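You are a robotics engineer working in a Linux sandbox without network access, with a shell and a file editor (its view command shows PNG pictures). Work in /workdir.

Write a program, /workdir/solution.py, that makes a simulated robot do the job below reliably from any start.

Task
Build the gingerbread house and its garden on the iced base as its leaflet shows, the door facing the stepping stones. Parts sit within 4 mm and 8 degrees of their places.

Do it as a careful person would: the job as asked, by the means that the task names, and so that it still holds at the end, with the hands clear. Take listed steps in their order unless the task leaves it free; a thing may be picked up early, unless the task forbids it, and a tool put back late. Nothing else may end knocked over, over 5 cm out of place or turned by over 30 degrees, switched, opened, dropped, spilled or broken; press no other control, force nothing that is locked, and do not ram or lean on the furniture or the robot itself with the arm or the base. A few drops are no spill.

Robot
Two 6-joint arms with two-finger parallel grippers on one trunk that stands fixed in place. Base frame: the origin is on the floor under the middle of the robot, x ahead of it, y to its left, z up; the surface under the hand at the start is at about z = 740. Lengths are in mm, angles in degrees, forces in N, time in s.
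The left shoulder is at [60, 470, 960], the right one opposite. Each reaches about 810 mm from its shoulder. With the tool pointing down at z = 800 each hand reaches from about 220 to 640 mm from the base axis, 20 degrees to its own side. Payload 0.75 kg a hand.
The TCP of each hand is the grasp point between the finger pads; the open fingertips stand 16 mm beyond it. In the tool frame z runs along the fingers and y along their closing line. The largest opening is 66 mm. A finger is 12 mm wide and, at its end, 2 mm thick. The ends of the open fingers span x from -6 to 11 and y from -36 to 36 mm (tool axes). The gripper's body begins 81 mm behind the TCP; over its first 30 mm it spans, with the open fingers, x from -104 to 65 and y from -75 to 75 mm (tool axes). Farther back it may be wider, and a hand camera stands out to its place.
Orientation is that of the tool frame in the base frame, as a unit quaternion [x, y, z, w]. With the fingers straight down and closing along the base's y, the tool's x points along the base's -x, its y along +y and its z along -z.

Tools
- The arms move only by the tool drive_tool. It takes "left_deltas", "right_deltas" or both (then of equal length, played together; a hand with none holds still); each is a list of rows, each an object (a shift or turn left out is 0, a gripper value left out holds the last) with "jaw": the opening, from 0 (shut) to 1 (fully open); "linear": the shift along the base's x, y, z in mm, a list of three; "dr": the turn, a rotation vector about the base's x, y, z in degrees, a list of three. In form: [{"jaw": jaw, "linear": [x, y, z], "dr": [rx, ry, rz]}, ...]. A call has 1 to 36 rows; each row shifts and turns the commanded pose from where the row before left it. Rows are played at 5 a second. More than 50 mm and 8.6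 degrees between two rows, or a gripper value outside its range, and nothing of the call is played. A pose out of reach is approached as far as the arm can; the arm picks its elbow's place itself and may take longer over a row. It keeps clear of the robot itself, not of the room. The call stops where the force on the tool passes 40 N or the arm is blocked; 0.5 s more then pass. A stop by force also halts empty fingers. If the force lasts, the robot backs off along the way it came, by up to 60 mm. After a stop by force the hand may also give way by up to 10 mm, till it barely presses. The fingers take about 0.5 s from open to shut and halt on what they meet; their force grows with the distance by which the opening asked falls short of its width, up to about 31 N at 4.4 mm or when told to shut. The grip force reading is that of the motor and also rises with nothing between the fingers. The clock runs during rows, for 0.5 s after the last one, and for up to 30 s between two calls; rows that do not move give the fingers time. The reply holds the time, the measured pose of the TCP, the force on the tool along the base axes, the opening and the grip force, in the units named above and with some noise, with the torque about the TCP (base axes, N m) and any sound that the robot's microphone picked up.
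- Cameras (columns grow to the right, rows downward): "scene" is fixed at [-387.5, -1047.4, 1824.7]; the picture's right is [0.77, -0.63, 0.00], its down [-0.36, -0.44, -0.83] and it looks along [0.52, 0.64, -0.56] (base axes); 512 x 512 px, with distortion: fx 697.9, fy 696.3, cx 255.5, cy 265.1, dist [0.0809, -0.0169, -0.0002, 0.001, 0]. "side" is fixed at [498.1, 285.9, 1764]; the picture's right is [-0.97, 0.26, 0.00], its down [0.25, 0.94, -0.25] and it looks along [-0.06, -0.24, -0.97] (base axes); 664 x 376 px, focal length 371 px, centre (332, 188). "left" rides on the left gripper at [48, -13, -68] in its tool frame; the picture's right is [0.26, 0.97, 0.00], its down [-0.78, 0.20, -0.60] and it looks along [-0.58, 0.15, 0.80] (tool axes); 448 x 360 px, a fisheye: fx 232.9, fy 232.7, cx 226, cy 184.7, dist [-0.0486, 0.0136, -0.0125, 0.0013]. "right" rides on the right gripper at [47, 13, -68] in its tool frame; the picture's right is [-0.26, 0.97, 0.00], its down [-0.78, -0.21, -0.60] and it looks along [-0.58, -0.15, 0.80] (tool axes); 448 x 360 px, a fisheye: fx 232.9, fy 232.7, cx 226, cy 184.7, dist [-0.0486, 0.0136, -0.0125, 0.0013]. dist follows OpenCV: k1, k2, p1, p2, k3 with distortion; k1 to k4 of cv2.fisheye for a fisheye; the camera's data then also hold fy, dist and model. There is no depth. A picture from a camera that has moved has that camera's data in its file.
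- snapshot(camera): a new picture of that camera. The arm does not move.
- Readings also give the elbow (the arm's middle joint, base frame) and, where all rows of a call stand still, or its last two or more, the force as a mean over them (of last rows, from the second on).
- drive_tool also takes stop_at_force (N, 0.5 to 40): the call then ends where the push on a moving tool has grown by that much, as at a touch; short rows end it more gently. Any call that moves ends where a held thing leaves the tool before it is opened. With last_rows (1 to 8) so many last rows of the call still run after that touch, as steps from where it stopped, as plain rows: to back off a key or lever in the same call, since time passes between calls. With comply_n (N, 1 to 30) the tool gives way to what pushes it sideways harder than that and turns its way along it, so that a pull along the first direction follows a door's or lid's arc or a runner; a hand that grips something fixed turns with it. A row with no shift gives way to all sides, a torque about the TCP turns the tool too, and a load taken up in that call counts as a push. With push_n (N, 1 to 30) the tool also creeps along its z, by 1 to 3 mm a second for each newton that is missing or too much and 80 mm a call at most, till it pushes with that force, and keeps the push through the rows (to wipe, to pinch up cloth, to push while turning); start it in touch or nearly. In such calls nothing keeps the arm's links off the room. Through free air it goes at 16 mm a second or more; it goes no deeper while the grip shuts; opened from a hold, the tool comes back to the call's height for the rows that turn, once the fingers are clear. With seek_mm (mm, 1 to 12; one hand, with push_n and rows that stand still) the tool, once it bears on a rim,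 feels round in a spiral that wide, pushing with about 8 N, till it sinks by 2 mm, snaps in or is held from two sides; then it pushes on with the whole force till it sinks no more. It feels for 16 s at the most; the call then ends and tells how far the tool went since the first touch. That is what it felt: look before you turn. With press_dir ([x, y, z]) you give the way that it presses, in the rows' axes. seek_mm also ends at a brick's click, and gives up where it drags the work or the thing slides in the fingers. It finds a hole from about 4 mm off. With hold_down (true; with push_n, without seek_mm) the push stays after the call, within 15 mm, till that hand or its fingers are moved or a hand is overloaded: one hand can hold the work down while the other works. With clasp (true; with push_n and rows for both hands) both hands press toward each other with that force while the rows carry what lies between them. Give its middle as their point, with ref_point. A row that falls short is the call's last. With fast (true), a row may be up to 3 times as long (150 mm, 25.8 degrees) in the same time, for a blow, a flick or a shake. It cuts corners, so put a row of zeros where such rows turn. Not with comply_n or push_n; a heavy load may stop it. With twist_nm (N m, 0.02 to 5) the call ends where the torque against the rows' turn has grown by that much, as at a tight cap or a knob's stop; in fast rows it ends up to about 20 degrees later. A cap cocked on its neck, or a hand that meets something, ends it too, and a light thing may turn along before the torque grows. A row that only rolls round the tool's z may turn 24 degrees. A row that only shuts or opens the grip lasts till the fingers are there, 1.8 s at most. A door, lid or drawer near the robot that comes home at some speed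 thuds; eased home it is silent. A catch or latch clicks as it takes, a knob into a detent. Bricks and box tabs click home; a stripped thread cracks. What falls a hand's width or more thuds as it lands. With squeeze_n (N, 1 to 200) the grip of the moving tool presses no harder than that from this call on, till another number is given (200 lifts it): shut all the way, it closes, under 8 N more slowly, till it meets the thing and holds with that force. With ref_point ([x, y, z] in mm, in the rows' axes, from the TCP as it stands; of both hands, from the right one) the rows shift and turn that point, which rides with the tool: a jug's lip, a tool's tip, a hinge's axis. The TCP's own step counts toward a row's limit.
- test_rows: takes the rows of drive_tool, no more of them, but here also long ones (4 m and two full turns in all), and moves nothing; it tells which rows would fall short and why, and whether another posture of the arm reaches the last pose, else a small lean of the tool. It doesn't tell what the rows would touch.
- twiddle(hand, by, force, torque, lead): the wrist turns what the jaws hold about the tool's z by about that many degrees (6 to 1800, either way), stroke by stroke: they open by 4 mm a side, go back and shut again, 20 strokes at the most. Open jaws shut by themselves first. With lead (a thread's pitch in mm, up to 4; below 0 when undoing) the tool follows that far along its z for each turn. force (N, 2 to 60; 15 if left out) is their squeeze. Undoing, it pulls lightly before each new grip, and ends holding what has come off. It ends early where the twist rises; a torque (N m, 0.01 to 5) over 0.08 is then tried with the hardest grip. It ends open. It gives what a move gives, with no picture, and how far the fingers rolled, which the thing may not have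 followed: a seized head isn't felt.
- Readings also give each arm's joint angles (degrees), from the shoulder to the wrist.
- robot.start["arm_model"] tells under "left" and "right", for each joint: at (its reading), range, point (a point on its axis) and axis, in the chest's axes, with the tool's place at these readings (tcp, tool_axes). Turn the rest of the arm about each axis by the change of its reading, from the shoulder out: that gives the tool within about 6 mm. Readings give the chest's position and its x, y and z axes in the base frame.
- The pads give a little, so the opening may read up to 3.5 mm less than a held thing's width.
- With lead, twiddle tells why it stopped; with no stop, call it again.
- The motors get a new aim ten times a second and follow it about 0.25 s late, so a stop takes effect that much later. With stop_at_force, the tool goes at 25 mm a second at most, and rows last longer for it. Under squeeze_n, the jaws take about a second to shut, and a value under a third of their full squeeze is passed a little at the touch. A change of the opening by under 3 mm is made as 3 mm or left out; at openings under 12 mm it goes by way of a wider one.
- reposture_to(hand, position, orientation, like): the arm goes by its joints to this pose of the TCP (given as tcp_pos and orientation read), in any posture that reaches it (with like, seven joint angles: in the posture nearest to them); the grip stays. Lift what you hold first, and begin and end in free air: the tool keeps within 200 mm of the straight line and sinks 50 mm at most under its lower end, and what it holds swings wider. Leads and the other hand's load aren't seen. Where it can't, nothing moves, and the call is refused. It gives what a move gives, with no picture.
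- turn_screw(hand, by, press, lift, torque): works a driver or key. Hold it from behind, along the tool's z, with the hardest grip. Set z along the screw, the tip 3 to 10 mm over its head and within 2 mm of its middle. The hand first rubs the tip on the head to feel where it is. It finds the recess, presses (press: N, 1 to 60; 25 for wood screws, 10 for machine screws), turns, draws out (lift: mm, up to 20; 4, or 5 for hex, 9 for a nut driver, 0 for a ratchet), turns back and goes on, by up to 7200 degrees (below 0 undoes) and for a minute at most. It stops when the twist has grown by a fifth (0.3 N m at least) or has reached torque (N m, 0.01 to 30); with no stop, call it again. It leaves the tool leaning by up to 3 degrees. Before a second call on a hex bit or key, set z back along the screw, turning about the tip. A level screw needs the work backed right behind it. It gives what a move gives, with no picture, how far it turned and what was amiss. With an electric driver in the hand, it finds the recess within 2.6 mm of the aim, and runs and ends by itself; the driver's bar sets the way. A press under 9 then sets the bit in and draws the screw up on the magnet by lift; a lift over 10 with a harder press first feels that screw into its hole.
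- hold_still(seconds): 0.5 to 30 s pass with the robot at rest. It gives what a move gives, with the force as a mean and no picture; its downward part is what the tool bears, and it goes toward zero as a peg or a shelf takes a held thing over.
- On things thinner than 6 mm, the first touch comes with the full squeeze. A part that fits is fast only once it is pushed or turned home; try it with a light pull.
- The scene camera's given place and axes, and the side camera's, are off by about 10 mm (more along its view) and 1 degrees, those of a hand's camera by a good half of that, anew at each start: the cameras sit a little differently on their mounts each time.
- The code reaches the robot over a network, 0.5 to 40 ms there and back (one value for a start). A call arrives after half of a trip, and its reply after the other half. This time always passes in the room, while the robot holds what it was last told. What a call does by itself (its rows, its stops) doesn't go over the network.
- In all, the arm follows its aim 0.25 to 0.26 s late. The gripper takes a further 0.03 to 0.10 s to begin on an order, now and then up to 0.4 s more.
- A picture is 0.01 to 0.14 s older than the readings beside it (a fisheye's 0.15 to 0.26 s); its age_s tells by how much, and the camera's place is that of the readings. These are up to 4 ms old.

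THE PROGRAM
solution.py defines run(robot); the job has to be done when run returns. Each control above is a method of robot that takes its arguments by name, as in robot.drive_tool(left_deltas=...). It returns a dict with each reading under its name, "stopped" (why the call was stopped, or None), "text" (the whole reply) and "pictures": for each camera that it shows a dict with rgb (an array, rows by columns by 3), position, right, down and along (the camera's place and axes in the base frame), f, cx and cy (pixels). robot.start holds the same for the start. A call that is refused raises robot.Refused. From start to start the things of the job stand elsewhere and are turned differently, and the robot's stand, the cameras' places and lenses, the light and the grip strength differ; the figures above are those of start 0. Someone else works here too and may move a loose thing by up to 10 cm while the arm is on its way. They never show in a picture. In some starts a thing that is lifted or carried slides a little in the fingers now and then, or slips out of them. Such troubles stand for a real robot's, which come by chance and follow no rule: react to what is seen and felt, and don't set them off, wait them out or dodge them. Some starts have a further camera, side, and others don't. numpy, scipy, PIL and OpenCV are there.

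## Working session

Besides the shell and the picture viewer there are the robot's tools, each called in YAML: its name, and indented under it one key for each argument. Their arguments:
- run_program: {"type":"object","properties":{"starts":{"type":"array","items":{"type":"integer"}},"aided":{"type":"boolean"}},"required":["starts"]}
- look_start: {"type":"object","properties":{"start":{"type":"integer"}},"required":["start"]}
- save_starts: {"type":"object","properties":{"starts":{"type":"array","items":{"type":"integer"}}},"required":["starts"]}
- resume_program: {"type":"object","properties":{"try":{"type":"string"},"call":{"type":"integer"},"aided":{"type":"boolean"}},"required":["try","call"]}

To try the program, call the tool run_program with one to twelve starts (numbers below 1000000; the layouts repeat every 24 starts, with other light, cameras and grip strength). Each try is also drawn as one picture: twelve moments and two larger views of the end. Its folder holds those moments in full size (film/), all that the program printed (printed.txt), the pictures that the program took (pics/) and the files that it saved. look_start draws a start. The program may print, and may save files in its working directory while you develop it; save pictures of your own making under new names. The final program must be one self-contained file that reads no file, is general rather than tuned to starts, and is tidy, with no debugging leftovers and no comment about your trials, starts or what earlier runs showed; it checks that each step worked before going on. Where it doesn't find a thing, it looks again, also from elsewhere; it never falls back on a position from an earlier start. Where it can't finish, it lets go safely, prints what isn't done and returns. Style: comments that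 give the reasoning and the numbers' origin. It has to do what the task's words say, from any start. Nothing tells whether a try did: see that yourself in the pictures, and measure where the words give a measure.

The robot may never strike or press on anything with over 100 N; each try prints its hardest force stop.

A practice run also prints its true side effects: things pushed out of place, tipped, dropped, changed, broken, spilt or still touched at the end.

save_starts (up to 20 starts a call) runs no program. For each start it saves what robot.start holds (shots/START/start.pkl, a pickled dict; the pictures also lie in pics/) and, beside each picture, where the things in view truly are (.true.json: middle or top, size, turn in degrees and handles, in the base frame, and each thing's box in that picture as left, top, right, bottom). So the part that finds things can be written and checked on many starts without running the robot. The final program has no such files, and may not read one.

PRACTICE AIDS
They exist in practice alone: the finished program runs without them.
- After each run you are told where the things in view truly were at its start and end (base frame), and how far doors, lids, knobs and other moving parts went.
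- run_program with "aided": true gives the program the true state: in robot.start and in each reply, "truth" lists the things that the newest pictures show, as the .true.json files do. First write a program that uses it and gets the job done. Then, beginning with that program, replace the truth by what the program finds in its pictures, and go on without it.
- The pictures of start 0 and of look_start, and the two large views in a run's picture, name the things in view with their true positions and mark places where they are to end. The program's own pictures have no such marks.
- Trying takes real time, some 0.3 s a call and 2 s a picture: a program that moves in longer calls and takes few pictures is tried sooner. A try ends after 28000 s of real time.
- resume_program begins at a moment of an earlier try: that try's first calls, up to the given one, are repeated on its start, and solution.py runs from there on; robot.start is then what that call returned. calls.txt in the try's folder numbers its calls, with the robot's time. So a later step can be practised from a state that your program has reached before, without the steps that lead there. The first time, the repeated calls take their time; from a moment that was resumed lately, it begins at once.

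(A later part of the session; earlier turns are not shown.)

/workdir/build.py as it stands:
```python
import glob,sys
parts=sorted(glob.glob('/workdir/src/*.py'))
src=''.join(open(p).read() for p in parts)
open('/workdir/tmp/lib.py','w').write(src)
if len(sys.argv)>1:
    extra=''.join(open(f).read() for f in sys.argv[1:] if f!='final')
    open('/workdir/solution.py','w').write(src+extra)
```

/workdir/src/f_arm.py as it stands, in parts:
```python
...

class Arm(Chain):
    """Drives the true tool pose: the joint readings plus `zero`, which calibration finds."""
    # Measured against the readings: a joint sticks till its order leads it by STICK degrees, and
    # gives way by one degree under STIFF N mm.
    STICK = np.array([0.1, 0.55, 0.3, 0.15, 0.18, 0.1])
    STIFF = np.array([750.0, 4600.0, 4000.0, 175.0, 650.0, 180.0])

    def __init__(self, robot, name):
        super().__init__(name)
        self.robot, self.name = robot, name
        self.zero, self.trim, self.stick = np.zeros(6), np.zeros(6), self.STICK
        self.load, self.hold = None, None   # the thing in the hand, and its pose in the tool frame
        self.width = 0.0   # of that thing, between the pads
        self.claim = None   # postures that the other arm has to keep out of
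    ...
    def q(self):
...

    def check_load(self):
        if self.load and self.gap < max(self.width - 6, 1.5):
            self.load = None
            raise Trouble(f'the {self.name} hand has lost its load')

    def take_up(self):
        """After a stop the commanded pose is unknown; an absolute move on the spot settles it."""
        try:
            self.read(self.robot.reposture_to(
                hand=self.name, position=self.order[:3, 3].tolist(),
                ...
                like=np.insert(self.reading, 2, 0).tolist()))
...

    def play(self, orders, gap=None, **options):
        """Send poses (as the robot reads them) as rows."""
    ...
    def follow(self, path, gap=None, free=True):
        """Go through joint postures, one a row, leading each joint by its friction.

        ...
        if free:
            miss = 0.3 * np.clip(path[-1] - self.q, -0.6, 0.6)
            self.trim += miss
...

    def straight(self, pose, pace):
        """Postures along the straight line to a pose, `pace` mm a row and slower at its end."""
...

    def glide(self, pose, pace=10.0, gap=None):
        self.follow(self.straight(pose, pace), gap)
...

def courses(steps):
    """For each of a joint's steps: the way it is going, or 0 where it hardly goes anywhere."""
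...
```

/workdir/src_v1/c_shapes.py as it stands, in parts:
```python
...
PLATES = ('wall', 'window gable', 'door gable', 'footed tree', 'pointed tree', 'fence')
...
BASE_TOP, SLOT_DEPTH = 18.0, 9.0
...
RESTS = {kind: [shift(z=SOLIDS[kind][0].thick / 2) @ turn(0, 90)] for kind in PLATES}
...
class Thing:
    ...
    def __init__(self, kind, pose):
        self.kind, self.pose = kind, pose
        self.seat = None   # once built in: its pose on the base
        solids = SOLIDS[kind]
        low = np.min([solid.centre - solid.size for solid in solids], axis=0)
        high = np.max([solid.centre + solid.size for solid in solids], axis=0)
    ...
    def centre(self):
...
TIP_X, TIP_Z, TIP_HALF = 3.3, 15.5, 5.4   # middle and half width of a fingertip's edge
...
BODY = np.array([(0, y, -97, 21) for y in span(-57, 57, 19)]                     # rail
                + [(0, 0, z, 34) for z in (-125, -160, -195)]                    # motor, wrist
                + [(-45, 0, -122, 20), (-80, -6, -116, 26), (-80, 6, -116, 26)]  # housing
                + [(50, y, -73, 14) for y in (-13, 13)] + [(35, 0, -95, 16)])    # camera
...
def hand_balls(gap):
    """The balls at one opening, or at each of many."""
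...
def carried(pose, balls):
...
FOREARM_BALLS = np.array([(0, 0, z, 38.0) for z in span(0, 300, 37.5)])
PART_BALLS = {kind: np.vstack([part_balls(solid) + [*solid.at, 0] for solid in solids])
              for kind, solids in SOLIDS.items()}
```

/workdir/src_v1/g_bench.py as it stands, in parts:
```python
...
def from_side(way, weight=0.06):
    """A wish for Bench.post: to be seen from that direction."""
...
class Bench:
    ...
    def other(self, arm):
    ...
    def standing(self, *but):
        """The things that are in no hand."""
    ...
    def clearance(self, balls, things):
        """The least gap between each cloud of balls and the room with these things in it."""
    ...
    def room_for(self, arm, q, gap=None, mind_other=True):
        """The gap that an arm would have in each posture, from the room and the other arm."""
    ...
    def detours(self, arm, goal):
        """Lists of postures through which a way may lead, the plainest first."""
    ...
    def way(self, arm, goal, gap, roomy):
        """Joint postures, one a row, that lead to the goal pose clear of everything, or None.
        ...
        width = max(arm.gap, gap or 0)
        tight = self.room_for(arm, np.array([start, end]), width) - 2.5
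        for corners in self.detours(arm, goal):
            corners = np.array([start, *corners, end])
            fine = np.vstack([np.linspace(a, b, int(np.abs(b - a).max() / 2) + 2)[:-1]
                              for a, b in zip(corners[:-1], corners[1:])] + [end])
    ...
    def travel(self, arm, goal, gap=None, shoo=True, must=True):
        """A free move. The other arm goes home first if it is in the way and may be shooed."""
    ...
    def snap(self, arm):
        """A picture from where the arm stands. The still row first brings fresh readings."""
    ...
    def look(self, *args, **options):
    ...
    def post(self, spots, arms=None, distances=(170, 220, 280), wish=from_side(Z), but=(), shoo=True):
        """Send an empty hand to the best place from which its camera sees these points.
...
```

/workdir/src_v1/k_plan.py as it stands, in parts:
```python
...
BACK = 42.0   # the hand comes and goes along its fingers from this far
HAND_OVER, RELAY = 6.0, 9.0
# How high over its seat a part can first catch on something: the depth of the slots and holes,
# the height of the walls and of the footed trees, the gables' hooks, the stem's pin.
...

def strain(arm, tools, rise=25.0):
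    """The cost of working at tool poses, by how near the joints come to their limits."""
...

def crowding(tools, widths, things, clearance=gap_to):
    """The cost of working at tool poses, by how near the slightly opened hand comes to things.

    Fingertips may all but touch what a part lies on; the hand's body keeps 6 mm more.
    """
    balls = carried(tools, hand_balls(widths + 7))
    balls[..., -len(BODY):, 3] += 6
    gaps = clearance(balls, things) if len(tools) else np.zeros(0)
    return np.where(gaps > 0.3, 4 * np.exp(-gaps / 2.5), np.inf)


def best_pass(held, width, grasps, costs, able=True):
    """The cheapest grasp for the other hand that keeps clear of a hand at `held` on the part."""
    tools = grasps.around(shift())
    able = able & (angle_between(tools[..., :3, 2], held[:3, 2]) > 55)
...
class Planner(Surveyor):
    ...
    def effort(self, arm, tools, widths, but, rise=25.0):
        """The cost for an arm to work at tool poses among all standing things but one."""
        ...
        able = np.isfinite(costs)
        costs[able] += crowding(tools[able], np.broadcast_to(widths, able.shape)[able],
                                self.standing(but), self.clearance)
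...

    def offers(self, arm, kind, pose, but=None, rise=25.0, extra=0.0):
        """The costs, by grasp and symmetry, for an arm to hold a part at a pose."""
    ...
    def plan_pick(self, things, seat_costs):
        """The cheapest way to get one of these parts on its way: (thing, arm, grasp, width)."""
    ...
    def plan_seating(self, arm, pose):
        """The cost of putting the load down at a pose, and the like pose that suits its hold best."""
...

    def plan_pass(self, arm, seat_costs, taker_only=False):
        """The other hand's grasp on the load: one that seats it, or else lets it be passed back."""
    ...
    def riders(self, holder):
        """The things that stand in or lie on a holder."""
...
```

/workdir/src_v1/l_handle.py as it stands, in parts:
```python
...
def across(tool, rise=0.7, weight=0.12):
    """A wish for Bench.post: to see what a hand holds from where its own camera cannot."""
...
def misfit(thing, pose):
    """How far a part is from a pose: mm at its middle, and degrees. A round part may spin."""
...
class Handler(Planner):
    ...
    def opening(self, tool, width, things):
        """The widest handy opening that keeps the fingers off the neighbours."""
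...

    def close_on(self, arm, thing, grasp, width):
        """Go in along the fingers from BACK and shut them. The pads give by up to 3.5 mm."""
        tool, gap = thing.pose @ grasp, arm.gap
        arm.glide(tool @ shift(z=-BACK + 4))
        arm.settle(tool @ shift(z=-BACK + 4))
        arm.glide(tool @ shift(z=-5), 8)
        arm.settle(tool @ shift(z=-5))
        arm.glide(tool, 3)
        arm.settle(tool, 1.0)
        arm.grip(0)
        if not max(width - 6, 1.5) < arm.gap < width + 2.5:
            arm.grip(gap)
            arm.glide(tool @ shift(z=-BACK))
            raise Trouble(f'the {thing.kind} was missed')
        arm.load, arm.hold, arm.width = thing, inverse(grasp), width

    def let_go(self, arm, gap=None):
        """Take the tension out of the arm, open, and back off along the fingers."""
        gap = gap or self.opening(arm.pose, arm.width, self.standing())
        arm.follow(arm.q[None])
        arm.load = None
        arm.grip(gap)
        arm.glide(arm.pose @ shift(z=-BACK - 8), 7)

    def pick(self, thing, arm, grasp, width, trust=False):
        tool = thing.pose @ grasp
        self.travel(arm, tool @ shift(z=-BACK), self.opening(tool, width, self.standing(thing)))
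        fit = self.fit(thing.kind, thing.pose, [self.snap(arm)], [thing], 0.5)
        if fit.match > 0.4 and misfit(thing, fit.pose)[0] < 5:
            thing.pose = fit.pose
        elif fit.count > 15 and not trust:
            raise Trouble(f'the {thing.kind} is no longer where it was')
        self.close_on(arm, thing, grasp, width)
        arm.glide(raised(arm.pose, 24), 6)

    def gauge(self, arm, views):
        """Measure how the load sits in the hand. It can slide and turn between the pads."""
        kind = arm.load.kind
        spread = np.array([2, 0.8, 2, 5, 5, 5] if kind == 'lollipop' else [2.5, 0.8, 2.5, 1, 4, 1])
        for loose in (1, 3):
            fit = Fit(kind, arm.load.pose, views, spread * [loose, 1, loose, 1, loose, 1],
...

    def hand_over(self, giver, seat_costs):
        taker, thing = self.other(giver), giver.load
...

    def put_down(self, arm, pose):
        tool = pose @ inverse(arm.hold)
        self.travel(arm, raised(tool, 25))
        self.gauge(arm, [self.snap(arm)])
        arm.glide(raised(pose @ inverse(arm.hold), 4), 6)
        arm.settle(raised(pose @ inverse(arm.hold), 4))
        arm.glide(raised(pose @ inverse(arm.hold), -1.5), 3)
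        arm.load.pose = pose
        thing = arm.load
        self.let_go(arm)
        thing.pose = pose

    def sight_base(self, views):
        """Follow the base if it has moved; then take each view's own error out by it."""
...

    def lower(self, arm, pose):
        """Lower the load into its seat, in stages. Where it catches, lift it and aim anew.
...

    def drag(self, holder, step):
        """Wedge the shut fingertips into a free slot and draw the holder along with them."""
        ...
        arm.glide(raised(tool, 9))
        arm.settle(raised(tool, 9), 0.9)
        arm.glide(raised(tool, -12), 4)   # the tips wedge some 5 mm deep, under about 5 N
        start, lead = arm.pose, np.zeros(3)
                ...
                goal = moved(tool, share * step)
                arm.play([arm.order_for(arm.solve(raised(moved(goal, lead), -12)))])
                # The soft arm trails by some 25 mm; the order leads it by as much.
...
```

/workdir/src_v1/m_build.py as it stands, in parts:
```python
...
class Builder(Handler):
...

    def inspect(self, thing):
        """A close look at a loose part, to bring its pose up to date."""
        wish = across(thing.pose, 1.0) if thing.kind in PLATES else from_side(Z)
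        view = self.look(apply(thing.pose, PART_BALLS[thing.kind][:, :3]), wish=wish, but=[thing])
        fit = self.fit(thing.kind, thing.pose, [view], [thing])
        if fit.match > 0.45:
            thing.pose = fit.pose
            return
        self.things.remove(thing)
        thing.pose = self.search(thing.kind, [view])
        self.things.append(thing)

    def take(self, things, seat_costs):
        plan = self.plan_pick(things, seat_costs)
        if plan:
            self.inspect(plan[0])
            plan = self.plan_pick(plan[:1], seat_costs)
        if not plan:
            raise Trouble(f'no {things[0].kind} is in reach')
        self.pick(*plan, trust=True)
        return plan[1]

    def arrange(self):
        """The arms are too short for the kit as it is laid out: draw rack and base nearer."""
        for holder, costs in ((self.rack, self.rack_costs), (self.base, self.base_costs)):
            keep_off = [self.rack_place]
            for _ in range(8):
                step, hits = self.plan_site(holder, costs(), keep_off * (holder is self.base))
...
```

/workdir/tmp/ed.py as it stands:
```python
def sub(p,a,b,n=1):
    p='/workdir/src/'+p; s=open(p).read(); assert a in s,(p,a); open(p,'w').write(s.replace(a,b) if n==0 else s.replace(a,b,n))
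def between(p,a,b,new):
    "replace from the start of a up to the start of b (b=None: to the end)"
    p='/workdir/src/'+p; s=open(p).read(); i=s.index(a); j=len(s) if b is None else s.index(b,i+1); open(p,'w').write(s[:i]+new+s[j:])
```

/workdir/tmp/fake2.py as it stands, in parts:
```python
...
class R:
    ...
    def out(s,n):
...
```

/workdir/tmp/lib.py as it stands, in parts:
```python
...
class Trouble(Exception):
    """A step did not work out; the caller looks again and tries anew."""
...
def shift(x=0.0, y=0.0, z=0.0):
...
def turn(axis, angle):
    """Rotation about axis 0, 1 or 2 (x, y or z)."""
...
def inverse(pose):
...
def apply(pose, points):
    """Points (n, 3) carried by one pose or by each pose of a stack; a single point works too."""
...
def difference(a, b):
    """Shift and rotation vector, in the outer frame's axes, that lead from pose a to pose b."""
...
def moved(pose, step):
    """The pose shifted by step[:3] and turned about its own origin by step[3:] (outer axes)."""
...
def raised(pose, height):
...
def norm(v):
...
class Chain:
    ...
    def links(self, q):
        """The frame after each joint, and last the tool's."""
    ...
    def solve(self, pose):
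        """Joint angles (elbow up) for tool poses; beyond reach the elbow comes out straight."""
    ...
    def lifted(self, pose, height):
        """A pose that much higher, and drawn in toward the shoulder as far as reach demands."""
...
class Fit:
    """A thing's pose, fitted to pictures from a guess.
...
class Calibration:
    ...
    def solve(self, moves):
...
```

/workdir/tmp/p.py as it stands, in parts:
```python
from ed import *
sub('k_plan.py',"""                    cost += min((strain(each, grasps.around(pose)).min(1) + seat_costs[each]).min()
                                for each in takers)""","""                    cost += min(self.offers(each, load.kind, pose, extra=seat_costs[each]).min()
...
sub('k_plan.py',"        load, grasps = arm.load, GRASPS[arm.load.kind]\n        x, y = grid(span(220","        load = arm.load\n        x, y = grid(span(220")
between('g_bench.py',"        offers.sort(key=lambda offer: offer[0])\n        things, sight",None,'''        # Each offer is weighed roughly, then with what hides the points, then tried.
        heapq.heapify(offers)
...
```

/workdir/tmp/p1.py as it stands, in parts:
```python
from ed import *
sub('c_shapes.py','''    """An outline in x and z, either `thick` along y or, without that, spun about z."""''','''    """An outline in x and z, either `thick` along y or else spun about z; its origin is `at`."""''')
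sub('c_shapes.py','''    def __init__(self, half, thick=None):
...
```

```bash
cd /workdir; cut -c16-170 runs/023_start13/note.txt; cut -c16-170 runs/023_start17/note.txt | sed -n '1,8p;17,25p;34,35p'
```

```text
 left 0 n 5 first [ 0.46 -0.94] aimed [-0.03  0.08] then [-0.54  0.57] z 1.6 dq [-0.01 -0.2   0.04 -0.   -0.21 -0.04]
 left 1 n 7 first [ 1.21 -0.24] aimed [-0.52  0.27] then [-0.41  0.37] z 0.2 dq [ 0.03 -0.03  0.01 -0.03 -0.01  0.02]
 left 2 n 5 first [-1.08  0.85] aimed [-0.08  0.05] then [-0.61  0.64] z -0.5 dq [-0.03  0.11 -0.08  0.07 -0.1   0.01]
 left 3 n 2 first [ 0.75 -0.37] aimed [0.1  0.25] then [-0.25  0.58] z -0.8 dq [ 0.02  0.12 -0.04 -0.06 -0.06  0.06]
 left 4 n 7 first [-0.31 -0.32] aimed [0.43 0.32] then [ 0.54 -0.02] z -0.0 dq [ 0.01 -0.03  0.05 -0.06  0.02  0.06]
 left 5 n 4 first [-1.17 -0.41] aimed [ 0.05 -0.08] then [-0.05 -0.17] z 0.5 dq [ 0.01 -0.06  0.02 -0.06 -0.02  0.02]
 left 6 n 6 first [ 0.53 -0.33] aimed [-0.2  0.1] then [ 0.09 -0.02] z -0.1 dq [-0.02  0.05 -0.06  0.08  0.13 -0.03]
 left 7 n 2 first [ 0.17 -1.28] aimed [-0.22  0.12] then [-0.44 -0.31] z 0.3 dq [-0.   -0.02 -0.03 -0.1   0.07 -0.02]
 left 8 n 1 first [-0.07  0.02] aimed [-0.07  0.02] then [ 0.25 -0.2 ] z -0.4 dq [-0.    0.08 -0.06  0.03  0.15 -0.01]
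 left 9 n 5 first [0.34 0.54] aimed [ 0.27 -0.07] then [0.01 0.28] z 0.9 dq [-0.01 -0.09 -0.01  0.02 -0.09 -0.  ]
 left 10 n 7 first [-0.45 -0.07] aimed [ 1.2  -1.07] then [ 1.27 -1.32] z -1.1 dq [ 0.04  0.12 -0.01 -0.12  0.06 -0.  ]
 left 11 n 7 first [-0.87  0.72] aimed [-0.64  0.22] then [-0.27  0.4 ] z 0.1 dq [ 0.01 -0.01  0.01  0.07  0.02 -0.02]
 left 12 n 7 first [-0.53 -0.52] aimed [-0.38 -0.15] then [-0.15 -0.25] z 1.4 dq [-0.01 -0.16  0.    0.05  0.05 -0.06]
 left 13 n 4 first [-0.54 -0.46] aimed [-0.02 -0.24] then [-0.19 -0.32] z -1.7 dq [-0.01  0.19  0.01 -0.03 -0.02  0.  ]
 left 14 n 7 first [ 0.66 -0.  ] aimed [-0.85  0.01] then [-0.64 -0.23] z 0.4 dq [-0.03 -0.07  0.03  0.08  0.04 -0.03]
 left 15 n 1 first [-0.06 -0.2 ] aimed [-0.06 -0.2 ] then [ 0.29 -0.13] z 0.2 dq [ 0.02  0.   -0.04  0.03  0.08 -0.04]
 trim [ 0.01 -0.15  0.07  0.03 -0.21  0.01] stick [0.14 0.99 0.35 0.19 0.17 0.15]
 right 0 n 4 first [-0.48  0.18] aimed [ 0.08 -0.09] then [-0.26  0.58] z 1.5 dq [-0.01 -0.15 -0.02 -0.2   0.11  0.17]
 right 1 n 1 first [0.21 0.2 ] aimed [0.21 0.2 ] then [0.57 0.27] z -0.6 dq [ 0.01  0.04  0.02  0.06  0.05 -0.02]
 right 2 n 2 first [-0.43 -1.27] aimed [0.2  0.03] then [0.14 0.63] z 1.3 dq [-0.   -0.16  0.04 -0.14  0.07  0.15]
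 right 3 n 2 first [ 0.76 -0.87] aimed [-0.11  0.22] then [-0.12  0.96] z 0.5 dq [-0.01 -0.1   0.06 -0.11  0.08  0.08]
 right 4 n 7 first [-0.69 -0.3 ] aimed [-0.49  0.67] then [-1.53  0.23] z -0.6 dq [-0.01  0.11 -0.01 -0.15 -0.27  0.09]
 right 5 n 7 first [-0.06  0.56] aimed [-0.97 -0.9 ] then [-1.19 -0.57] z -0.7 dq [-0.01  0.05  0.03 -0.09 -0.    0.3 ]
 right 6 n 7 first [ 0.73 -0.29] aimed [ 0.66 -0.07] then [1.12 0.2 ] z -0.3 dq [ 0.02 -0.01  0.05  0.01  0.08  0.01]
 right 7 n 4 first [-0.43 -1.3 ] aimed [ 0.13 -0.07] then [-0.75 -0.3 ] z -1.6 dq [ 0.01  0.19 -0.   -0.2  -0.2   0.11]
 right 8 n 5 first [-0.17 -1.24] aimed [0.13 0.15] then [-0.2   0.14] z -1.2 dq [-0.02  0.11  0.04 -0.01 -0.11 -0.11]
 right 9 n 1 first [ 0.17 -0.15] aimed [ 0.17 -0.15] then [-0.43 -0.53] z 0.5 dq [-0.01 -0.02  0.02 -0.03 -0.21  0.  ]
 right 10 n 6 first [0.44 0.02] aimed [ 0.22 -0.15] then [-0.26 -0.07] z -0.3 dq [-0.02  0.02  0.05 -0.07 -0.13 -0.04]
 right 11 n 2 first [-1.17  0.47] aimed [ 0.12 -0.24] then [ 0.06 -0.11] z -0.8 dq [-0.01  0.1  -0.05  0.    0.08  0.  ]
 right 12 n 7 first [ 0.39 -0.25] aimed [-0.3  -0.23] then [-0.46  0.92] z -0.8 dq [-0.02  0.05 -0.02 -0.21  0.24  0.11]
 right 13 n 6 first [-0.71  0.23] aimed [-0.11  0.22] then [0.6  0.83] z -0.3 dq [ 0.01  0.   -0.04  0.01  0.3   0.07]
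 right 14 n 6 first [ 0.71 -0.06] aimed [0.17 0.07] then [0.5  0.33] z 1.3 dq [-0.02 -0.11 -0.08  0.09  0.22 -0.02]
 right 15 n 7 first [ 1.4  -1.01] aimed [ 0.45 -0.5 ] then [0.86 0.07] z 0.6 dq [ 0.   -0.12  0.07 -0.03  0.11  0.06]
 trim [-0.03 -0.26  0.17 -0.08 -0.16 -0.  ] stick [0.16 0.9  0.25 0.19 0.12 0.14]
 end; waited 164 cpu 1 calls 191
 left 0 n 7 first [ 0.99 -0.07] aimed [-0.08  0.  ] then [0.73 0.49] z 0.8 dq [ 0.02 -0.08 -0.01  0.19  0.05 -0.02]
 left 1 n 7 first [-0.31  1.12] aimed [-0.16 -0.42] then [-0.42 -0.33] z 0.8 dq [-0.02 -0.1   0.02  0.   -0.08 -0.01]
 left 2 n 7 first [-0.67  0.04] aimed [ 0.28 -0.53] then [ 0.26 -0.52] z 0.9 dq [ 0.02 -0.09 -0.01 -0.04  0.01 -0.03]
 left 3 n 5 first [ 0.38 -1.79] aimed [0.24 0.06] then [-0.27  0.15] z -0.1 dq [ 0.    0.05 -0.07 -0.08 -0.02  0.1 ]
 left 4 n 7 first [1.46 0.09] aimed [1.22 0.65] then [0.67 0.09] z -0.6 dq [ 0.01  0.09 -0.03 -0.21  0.05  0.05]
 left 5 n 7 first [-0.39  1.46] aimed [ 0.52 -0.79] then [ 1.24 -1.45] z -1.8 dq [ 0.02  0.21 -0.03 -0.02  0.26 -0.03]
 left 6 n 7 first [-0.49 -0.15] aimed [ 0.13 -0.68] then [ 0.9  -0.77] z -0.0 dq [ 0.02  0.01 -0.01  0.08  0.15 -0.04]
 left 7 n 7 first [-0.13 -0.79] aimed [ 1.01 -1.02] then [ 0.93 -1.32] z 0.2 dq [-0.01 -0.04  0.03 -0.04  0.01 -0.04]
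 trim [-0.06 -0.15 -0.1   0.06  0.13 -0.07] stick [0.19 0.95 0.46 0.08 0.27 0.15]
 right 0 n 6 first [ 1.51 -0.26] aimed [ 0.2  -0.17] then [ 0.26 -0.54] z 0.2 dq [-0.01  0.01 -0.03  0.12 -0.03 -0.02]
 right 1 n 7 first [-0.84 -0.14] aimed [ 0.34 -0.43] then [ 1.   -0.46] z -1.2 dq [ 0.01  0.11 -0.03  0.14  0.15  0.01]
 right 2 n 7 first [0.73 0.87] aimed [-0.24 -0.65] then [-0.54  0.25] z 0.0 dq [ 0.01 -0.02 -0.02 -0.29  0.16  0.25]
 right 3 n 1 first [-0.07  0.05] aimed [-0.07  0.05] then [ 0.2  -0.45] z 0.4 dq [-0.01 -0.04  0.03  0.2  -0.09  0.  ]
 right 4 n 7 first [-0.19  0.27] aimed [0.45 0.12] then [ 1.24 -0.3 ] z -0.2 dq [ 0.02  0.02 -0.04  0.21  0.1  -0.2 ]
 right 5 n 2 first [-0.06  1.34] aimed [ 0.23 -0.15] then [0.47 0.86] z -2.0 dq [-0.01  0.13  0.06 -0.11  0.18 -0.02]
 right 6 n 7 first [ 1.04 -0.23] aimed [-0.23 -1.32] then [-0.13 -0.47] z -0.0 dq [-0.   -0.05  0.04 -0.15  0.15  0.16]
 right 7 n 2 first [-0.39 -0.02] aimed [-0.12  0.21] then [-0.75  0.53] z 1.6 dq [ 0.   -0.14 -0.02 -0.23 -0.02  0.11]
 trim [-0.06 -0.06 -0.25 -0.03 -0.06  0.02] stick [0.15 0.95 0.48 0.14 0.29 0.15]
 end; waited 183 cpu 1 calls 222
```

```bash
cd /workdir
python3 - <<'E'
import sys; sys.path.insert(0,'tmp')
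from ed import *
sub('f_arm.py','STICK = np.array([0.1, 0.55, 0.3, 0.15, 0.18, 0.1])\n    STIFF = np.array([750.0, 4600.0, 4000.0, 175.0, 650.0, 180.0])','STICK = np.array([0.15, 0.9, 0.35, 0.15, 0.19, 0.14])')
sub('f_arm.py','''    # Measured against the readings: a joint sticks till its order leads it by STICK degrees, and
    # gives way by one degree under STIFF N mm.''','''    # Measured against the readings: a joint sticks till its order leads it by so many degrees.''')
sub('f_arm.py','miss = 0.3 * np.clip','miss = 0.25 * np.clip')
between('f_arm.py','    def check_load','    def take_up','''    def holds(self, width):
        """Whether the fingers stand on something that wide. The pads give by some millimetres."""
        return 0.6 * width - 2 < self.gap < width + 2.5

    def check_load(self):
        if self.load and not self.holds(self.width):
            self.load.lost, self.load = True, None
            raise Trouble(f'the {self.name} hand has lost its load')

''')
between('f_arm.py','    def glide','def courses','''    def glide(self, pose, pace=10.0, free=True):
        self.follow(self.straight(pose, pace), free=free)

    def settle(self, pose, within):
        """Try again, a few times at most. Each try scatters by 0.7 mm sideways and 1 mm in height."""
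        for _ in range(3):
            if norm(difference(self.pose, pose) * [1, 1, 0.6, 1, 1, 1]) > within:
                self.follow(self.solve(pose)[None])

    def grip(self, gap, squeeze=SQUEEZE):
        self.play([self.order], gap, squeeze_n=squeeze)


''')
sub('f_arm.py','class Arm(Chain):','''# The full squeeze can crack a sweet. Plates need a firm hold, or they turn between the pads.
SQUEEZE, SQUEEZE_PLATE = 18.0, 28.0


class Arm(Chain):''')
sub('c_shapes.py',"        self.seat = None   # once built in: its pose on the base\n","        self.seat = None   # once built in: its pose on the base\n        self.lost = False   # it is not at its pose any more\n")
# collisions
sub('g_bench.py',"        tight = self.room_for(arm, np.array([start, end]), width) - 2.5\n","        tight = self.room_for(arm, np.array([start, end]), width) - 2.5\n        if tight[1] < -2.5:\n            return None\n")
between('k_plan.py','# How high over its seat','def strain','''# The heights over its seat at which a part can catch on something: the rim of a slot or hole,
# the walls' top and the ends of the two notches, the footed tree's tips and the end of its slit,
# the stem's pin. A roof and the candy stick are just laid on.
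GATES = {kind: [SLOT_DEPTH] for kind in RESTS}
GATES.update({'window gable': [51, 27.7, 23], 'door gable': [51, 27.7, 23],
              'pointed tree': [57, 29], 'cap': [9.6], 'roof': [], 'candy stick': []})
ENTRY = {kind: max(gates, default=5) for kind, gates in GATES.items()}
FOOT = {'wall': 54, 'footed tree': 15, 'fence': 25}   # half the length that goes into a slot


''')
between('k_plan.py','def crowding','def best_pass','''def crowding(tools, widths, things, clearance=gap_to):
    """The cost of working at tool poses, by how near the slightly opened hand comes to things.

    Fingertips may all but touch what a part lies on; the hand's body keeps 6 mm more, also on
    its way in and out.
    """
    body = np.vstack([BODY + [0, 0, -back, 6] for back in (0, 25, 50)])
    balls = np.concatenate([carried(tools, hand_balls(widths + 7)[..., :-len(BODY), :]),
                            carried(tools, body)], -2)
    gaps = clearance(balls, things) if len(tools) else np.zeros(0)
    return np.where(gaps > 0.3, 4 * np.exp(-gaps / 2.5), np.inf)


''')
between('k_plan.py','        costs[able] += crowding(tools[able]','    def offers','''        if able.any():
            forearms = carried(arm.links(arm.solve(tools[able]))[2], FOREARM_BALLS)
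            costs[able] += np.where(self.clearance(forearms, self.standing(but)) > 10, 0, np.inf)
            costs[able] += crowding(tools[able], np.broadcast_to(widths, able.shape)[able],
                                    self.standing(but), self.clearance)
        return costs

''')
sub('k_plan.py','    def plan_pass(','''    def plan_entry(self, arm, pose):
        """The poses by which the load goes down into its seat: for each stage a list of them.

        A slot leaves 0.6 mm of play to each side, no more than the arm scatters. So a plate goes
        in with one corner first, which needs a true aim only across the slot. It then slides up
        to the slot's end and is set level, guided by the slot.
        """
        foot = FOOT.get(arm.load.kind)
        stages = [[raised(pose, gate - 4)] for gate in GATES[arm.load.kind]]
        if foot:
            shares = np.array([1, -1, 0.5, -0.5, 0.01])   # of a tilt that lifts the far end 8 mm
            sides, tilts = np.sign(shares), shares * np.degrees(np.arcsin(4 / foot))
            inside, at_end = (stages[0][0] @ shift(sides * (foot + gap)) @ turn(1, tilts)
                              @ shift(-sides * foot) for gap in (-2.5, 2))
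            costs = self.effort(arm, inside @ inverse(arm.hold), arm.width, None)
            best = np.argmin(np.minimum(costs, 50) - 6 * np.abs(shares))
            stages = [[inside[best]], [at_end[best], stages[0][0] @ shift(2 * sides[best])]]
        return stages + [[raised(pose, -2)]]

    def plan_pass(''')
between('l_handle.py','    def close_on','    def hand_over','''    def close_on(self, arm, thing, grasp, width):
        """Go in along the fingers and shut them."""
        tool, gap = thing.pose @ grasp, arm.gap
        for back, pace, within in ((BACK - 6, 10, 2.5), (14, 8, 1.8), (0, 5, 1.4)):
            arm.glide(tool @ shift(z=-back), pace)
            arm.settle(tool @ shift(z=-back), within)
        arm.grip(0, SQUEEZE_PLATE if thing.kind in PLATES else SQUEEZE)
        if not arm.holds(width):
            arm.grip(gap)
            arm.glide(tool @ shift(z=-BACK))
            thing.lost = True
            raise Trouble(f'the {thing.kind} was missed')
        arm.load, arm.hold, arm.width = thing, inverse(thing.pose @ grasp) @ thing.pose, width
        thing.seat = None

    def let_go(self, arm, gap=None):
        """Take the tension out of the arm, open, and back off along the fingers."""
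        gap = gap or self.opening(arm.pose, arm.width, self.standing())
        arm.follow(arm.q[None], free=False)
        arm.load = None
        arm.grip(gap)
        arm.glide(arm.pose @ shift(z=-BACK - 8), 7)

    def pick(self, thing, arm, grasp, width, trust):
        """Take a part up, unless a last look speaks against its pose and that is not trusted."""
        tool = thing.pose @ grasp
        self.travel(arm, tool @ shift(z=-BACK), self.opening(tool, width, self.standing(thing)))
        fit = self.fit(thing.kind, thing.pose, [self.snap(arm)], [thing], 0.5)
        if fit.match > 0.4 and misfit(thing, fit.pose)[0] < 5:
            thing.pose = fit.pose
        elif fit.count > 15 and not trust:
            return False
        self.close_on(arm, thing, grasp, width)
        arm.glide(raised(arm.pose, 24), 6)
        self.gauge(arm, [self.snap(arm)])
        return True

    def gauge(self, arm, views):
        """Measure how the load sits in the hand. It can slide and turn between the pads."""
        kind, fits = arm.load.kind, []
        spread = np.array([2, 1, 2, 1.5, 3, 1.2] if kind in PLATES else [2, 1, 2, 4, 4, 4])
        for loose in (1, 2, 4):
            fits.append(Fit(kind, arm.load.pose, views, spread * loose ** np.array([1, 0.3] * 2 + [1, 0.3]) if False else spread * [loose, 1, loose, 1, loose, 1],
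                            self.standing(), arm.pose @ shift(TIP_X, 0, 8)))
            if fits[-1].match > 0.6:
                break
        fit = max(fits, key=lambda fit: fit.match - 0.03 * fits.index(fit))
        if fit.match > 0.4:
            arm.hold, arm.load.pose = inverse(arm.pose) @ fit.pose, fit.pose
        return fit.match > 0.4

''')
sub('l_handle.py',"spread * loose ** np.array([1, 0.3] * 2 + [1, 0.3]) if False else ","")
sub('l_handle.py',"inverse(thing.pose @ grasp) @ thing.pose","inverse(grasp)")
between('l_handle.py','    def put_down','    def sight_base','''    def put_down(self, arm, pose):
        thing = arm.load
        self.travel(arm, raised(pose @ inverse(arm.hold), 25))
        self.gauge(arm, [self.snap(arm)])
        arm.glide(raised(pose @ inverse(arm.hold), 5), 6)
        arm.glide(raised(pose @ inverse(arm.hold), -1.5), 3, free=False)
        self.let_go(arm)
        thing.pose = pose

''')
between('l_handle.py','    def lower','    def drag','''    def watch(self, arm, watchers):
        """Bring the base's pose and the load's up to date, from the same pictures."""
        views = [self.snap(each) for each in watchers]
        self.sight_base(views)
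        self.gauge(arm, views)

    def lower(self, arm, seat, watchers, stray):
        """One try at bringing the load down into its seat. Where it catches, it bears only with
        what 4 mm of the soft arm give, some 3 N, and the pictures show that it has stayed behind.
        """
        load, pose = arm.load, self.base.pose @ seat
        stages = inverse(self.base.pose), self.plan_entry(arm, moved(pose, stray))
        stages = [stages[0] @ np.array(poses) for poses in stages[1]]
        feet = np.outer([1, -1], FOOT.get(load.kind, 0) * X) if GATES[load.kind] else load.middle[None]

        def tool(place, height=0):
            return raised(self.base.pose @ place, height) @ inverse(arm.hold)

        # A move down through free air tells the friction for the last bit, which goes the same way.
        arm.glide(tool(stages[0][0], 16), 5)
        arm.glide(tool(stages[0][0], 7), 4)
        arm.settle(tool(stages[0][0], 7), 1.3)
        for places in stages:
            for place in places:
                arm.glide(tool(place), 5 if ENTRY[load.kind] > 20 else 3, free=False)
            self.watch(arm, watchers)
            heights, aims = (apply(each, feet)[:, 2] for each in (load.pose, self.base.pose @ place))
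            behind = (heights - aims)[aims < aims.min() + 1].max()
            if behind > (4.5 if places is stages[-1] else 2.4):
                return False
        off, angle = misfit(load, self.base.pose @ seat)
        return off < 3.5 and angle < 6

    def seat(self, arm, seat):
        """Build the load in at its seat on the base."""
        thing, helper, entry = arm.load, self.other(arm), ENTRY[arm.load.kind]

        def suited():
            cost, pose = self.plan_seating(arm, self.base.pose @ seat)
            if not np.isfinite(cost):
                raise Trouble(f'the {thing.kind} does not sit right in the hand')
            return inverse(self.base.pose) @ pose

        def tool(height):
            return raised(self.base.pose @ seat @ inverse(arm.hold), height)

        # First from above all that is built, in case the base was moved meanwhile.
        seat = suited()
        top = max(each.centre[2] + 50 for each in [self.base, *self.riders(self.base)])
        self.travel(arm, arm.lifted(tool(0), max(top - (self.base.pose @ seat)[2, 3], entry + 25)))
        self.watch(arm, [arm])
        seat = suited()
        self.travel(arm, tool(entry + 14))
        first = self.plan_entry(arm, self.base.pose @ seat)[0][0] @ inverse(arm.hold)
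        arm.claim = arm.solve(np.array([first, tool(0), tool(0) @ shift(z=-BACK)]))
        target = apply(self.base.pose @ seat, PART_BALLS[thing.kind][:, :3]) + entry * Z
        wish = from_side(tool(0)[:3] @ arm.hold[:, 2], 0.1) if thing.kind == 'roof' else across(tool(0))
        watchers = [arm]
        with contextlib.suppress(Trouble):
            watchers.append(self.post(target, [helper], wish=wish, but=[thing], shoo=False))
        try:
            self.watch(arm, watchers)
            seat = suited()
            for catches in range(12):
                # The pictures may mislead by some tenths of a millimetre: the aim spirals outward.
                stray = 0.35 * np.sqrt(catches) * turn(2, 137.5 * catches)[:3, 0]
                if self.lower(arm, seat, watchers, stray):
                    self.let_go(arm)
                    thing.seat, thing.pose = seat, self.base.pose @ seat
                    return [self.snap(each) for each in watchers]
                arm.glide(raised(arm.pose, entry + 12 - (arm.pose - tool(0))[2, 3]), 5, free=False)
            raise Trouble(f'the {thing.kind} does not go in')
        finally:
            arm.claim = None

''')
sub('l_handle.py',"arm.glide(raised(tool, -12), 4)   #","arm.glide(raised(tool, -9), 4, free=False)   #")
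sub('l_handle.py',"raised(moved(goal, lead), -12)","raised(moved(goal, lead), -12)")
sub('l_handle.py',"        arm.follow(arm.q[None])\n        arm.glide(raised(arm.pose, 30), 6)","        arm.follow(arm.q[None], free=False)\n        arm.glide(raised(arm.pose, 30), 6)")
sub('l_handle.py',"arm.settle(raised(tool, 9), 0.9)","arm.settle(raised(tool, 9), 1.2)")
between('m_build.py','    def inspect','    def arrange','''    def inspect(self, thing):
        """A close look at a part, to bring its pose up to date."""
        wish = across(thing.pose, 1.0) if thing.kind in PLATES else from_side(Z)
        view = self.look(apply(thing.pose, PART_BALLS[thing.kind][:, :3]), wish=wish, but=[thing])
        for loose in (1, 3):
            fit = self.fit(thing.kind, thing.pose, [view], [thing], loose)
            if fit.match > 0.45:
                thing.pose = fit.pose
                return
        thing.lost = True
        raise Trouble(f'the {thing.kind} is no longer where it was')

    def take(self, things, seat_costs):
        """Pick up the handiest of these parts; returns the arm that holds it."""
        plan, doubted = self.plan_pick(things, seat_costs), None
        for _ in range(3):
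            if plan:
                self.inspect(plan[0])
                plan = self.plan_pick(plan[:1], seat_costs)
            if not plan:
                break
            if self.pick(*plan, trust=doubted is not None and misfit(plan[0], doubted)[0] < 3):
                return plan[1]
            doubted = plan[0].pose
        raise Trouble(f'no {things[0].kind} can be reached')

''')
E
python3 build.py; cd tmp; for k in 13 14 17 20; do timeout 500 python3 fake2.py $k & done; wait
```

```text
14 roof:R17 loll:R20 base [-180.   40.] wall:L13 rack [-120.    0.] loll:R>L1 wall:LTROUBLE no free way for the left arm [('build_in', 2122), ('take', 2087), ('<lambda>', 26), ('pick', 1893), ('travel', 1128)] | 92 s sim, 12 cpu
_ base [-220.    0.] wall:L>L0 wall:LTROUBLE no free way for the left arm [('build_in', 2122), ('take', 2087), ('<lambda>', 26), ('pick', 1893), ('travel', 1128)] | 128 s sim, 14 cpu
_ base [-180.   20.] wall:L_ base [-220.    0.] wall:L>L2 wall:L>L0 wall:LTROUBLE no free way for the left arm [('build_in', 2122), ('take', 2087), ('<lambda>', 26), ('pick', 1893), ('travel', 1128)] | 124 s sim, 14 cpu
>L1 wind:L>L6 door:L>L1 roof:R>R0 roof:R>R1 cand:R>R1 foot:L>L3 foot:LTROUBLE no free way for the left arm [('build_in', 2122), ('take', 2087), ('<lambda>', 26), ('pick', 1893), ('travel', 1128)] | 551 s sim, 20 cpu
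```

```bash
cd /workdir; python3 - <<'E'
import sys; sys.path.insert(0,'tmp')
from ed import *
sub('g_bench.py',"        if tight[1] < -2.5:\n            return None\n","")
sub('g_bench.py',"        for corners in self.detours(arm, goal):","        for corners in self.detours(arm, goal) if self.room_for(arm, end, gap) > 0 else []:")
E
python3 build.py; cd tmp; (for k in 13 14 0 1 2 3; do timeout 500 python3 fake2.py $k; done > a.txt) & (for k in 17 20 4 5 6 7; do timeout 500 python3 fake2.py $k; done > b.txt); wait; cat a.txt b.txt
```

```text
13 rack [-120.    0.] loll:R_ base [-180.   20.] wall:L>L2 wall:L>L1 wind:L>L6 door:L>L1 roof:R>R0 roof:R>R1 cand:R>R1 foot:L>L3 foot:L>L1 poin:L>L5 poin:L>L4 stem:R>R2 loll:R>R6 loll:R>R4 cap:R>R1 fenc:L>L4 fenc:L>L1 fenc:L>L1 | 1095 s sim, 27 cpu
14 roof:R_ base [-220.    0.] wall:L>L0 wall:L>L1 wind:L>L0 door:L>L0 roof:R>R1 roof:R_ roof:L>L1 cand:R>R3 foot:L>L3 foot:L>L2 poin:L>L5 poin:L>L3 stem:R>R1 loll:R>R2 loll:R_ loll:R>R1 cap:R>R1 fenc:L>L1 fenc:L>L1 fenc:L>L2 | 1118 s sim, 29 cpu
0 base [-160.    0.] wall:L>L1 wall:L>L1 wind:L>L1 door:L>L0 roof:R>R1 roof:R_ roof:L>L1 cand:R>R2 foot:L>L1 foot:L>L1 poin:L>L3 poin:L>L2 stem:R>R5 loll:R_ loll:L>L1 TROUBLE no lollipop can be reached [('build_in', 2120), ('take', 2088)] | 824 s sim, 27 cpu
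1 loll:R_ stem:R_ base [-200.    0.] wall:L>L1 wall:L>L1 wind:L>L1 door:L>L0 roof:R>R1 roof:R_ roof:R>R2 cand:R>R2 foot:L>L1 foot:L>L1 poin:L>L3 poin:L>L2 stem:R>R6 loll:L>L1 loll:R_ loll:L>L1 cap:R>R3 fenc:L>L2 fenc:L>L1 fenc:L>L1 | 1144 s sim, 35 cpu
2 stem:L_ base [-140.  -20.] wall:L>L2 wall:L>L1 wind:L>L0 door:L>L1 roof:R>R2 roof:R>R0 cand:R>R1 foot:L>L0 foot:L>L1 poin:L>L2 poin:L>L2 stem:L>L1 loll:R>R1 loll:R>R3 cap:R>R5 fenc:L~>R1 fenc:L>L2 fenc:L>L1 | 1077 s sim, 23 cpu
3 base [-100.  -40.] wall:L>L1 wall:L>L1 wind:L>L2 door:L>L1 roof:R>R1 roof:R>R1 cand:R>R2 foot:L>L1 foot:L>L1 poin:L>L4 poin:L>L3 stem:R>R4 loll:R_ loll:L>L2 loll:R_ loll:L>L1 cap:R>R2 fenc:L>L2 fenc:L>L1 fenc:L>L1 | 1088 s sim, 36 cpu
17 loll:R_ base [-220.    0.] wall:L>L0 wall:L>L1 wind:L>L0 door:L>L0 roof:R>R1 roof:R>R3 cand:R>R3 foot:L>L2 foot:L>L2 poin:L>L5 poin:L>L3 stem:R>R1 loll:R>R2 loll:R_ loll:R>R2 cap:R>R1 fenc:L>L1 fenc:L>L1 fenc:L>L2 | 1086 s sim, 31 cpu
20 base [-180.   40.] wall:L>L1 wall:L>L1 wind:L>L0 door:L>L1 roof:R>R1 roof:R>R1 cand:R>R1 foot:L>L2 foot:L>L5 poin:L>L3 poin:L>L6 stem:R>R1 loll:R>R2 loll:R>R2 cap:R>R1 fenc:L>L3 fenc:L~>R3 fenc:L~>R1 | 1070 s sim, 30 cpu
4 loll:L_ base [-180.    0.] wall:L>L1 wall:L>L0 wind:L>L0 door:L>L1 roof:R>R1 roof:R>R0 cand:R>R1 foot:L>L1 foot:L>L1 poin:L>L2 poin:L>L2 stem:R_ stem:L>L2 loll:L>L4 loll:R>R3 cap:R>R5 fenc:L~>R2 fenc:L>L2 fenc:L>L1 | 1120 s sim, 26 cpu
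5 loll:L_ loll:L_ base [-220.   20.] wall:L>L0 wall:L>L0 wind:L>L0 door:L>L0 roof:R>R1 roof:R_ roof:L>L0 cand:R>R6 foot:L>L2 foot:L>L1 poin:L>L3 poin:L>L3 stem:R>R1 loll:L>L2 loll:L_ loll:L>L1 cap:R>R1 fenc:L>L2 fenc:L>L1 fenc:L>L1 | 1147 s sim, 37 cpu
6 stem:R_ base [-180.   40.] wall:L>L0 wall:L>L1 wind:L>L0 door:L>L0 roof:R>R1 roof:R_ roof:L>L0 cand:R>R4 foot:L>L3 foot:L>L1 poin:L>L4 poin:L>L3 stem:R>R1 loll:L>L2 loll:R>R5 cap:R>R1 fenc:L>L1 fenc:L>L1 fenc:L>L1 | 1111 s sim, 28 cpu
7 rack [-100.    0.] base [-180.   20.] wall:L>L1 wall:L>L1 wind:L>L0 door:L>L2 roof:R>R2 roof:R>R1 cand:R>R2 foot:L>L1 foot:L>L5 poin:L>L4 poin:L>L5 stem:R>R2 loll:R>R1 loll:R>R2 cap:R>R2 fenc:L~>R3 fenc:L~>R5 fenc:L~>R2 | 1154 s sim, 27 cpu
```

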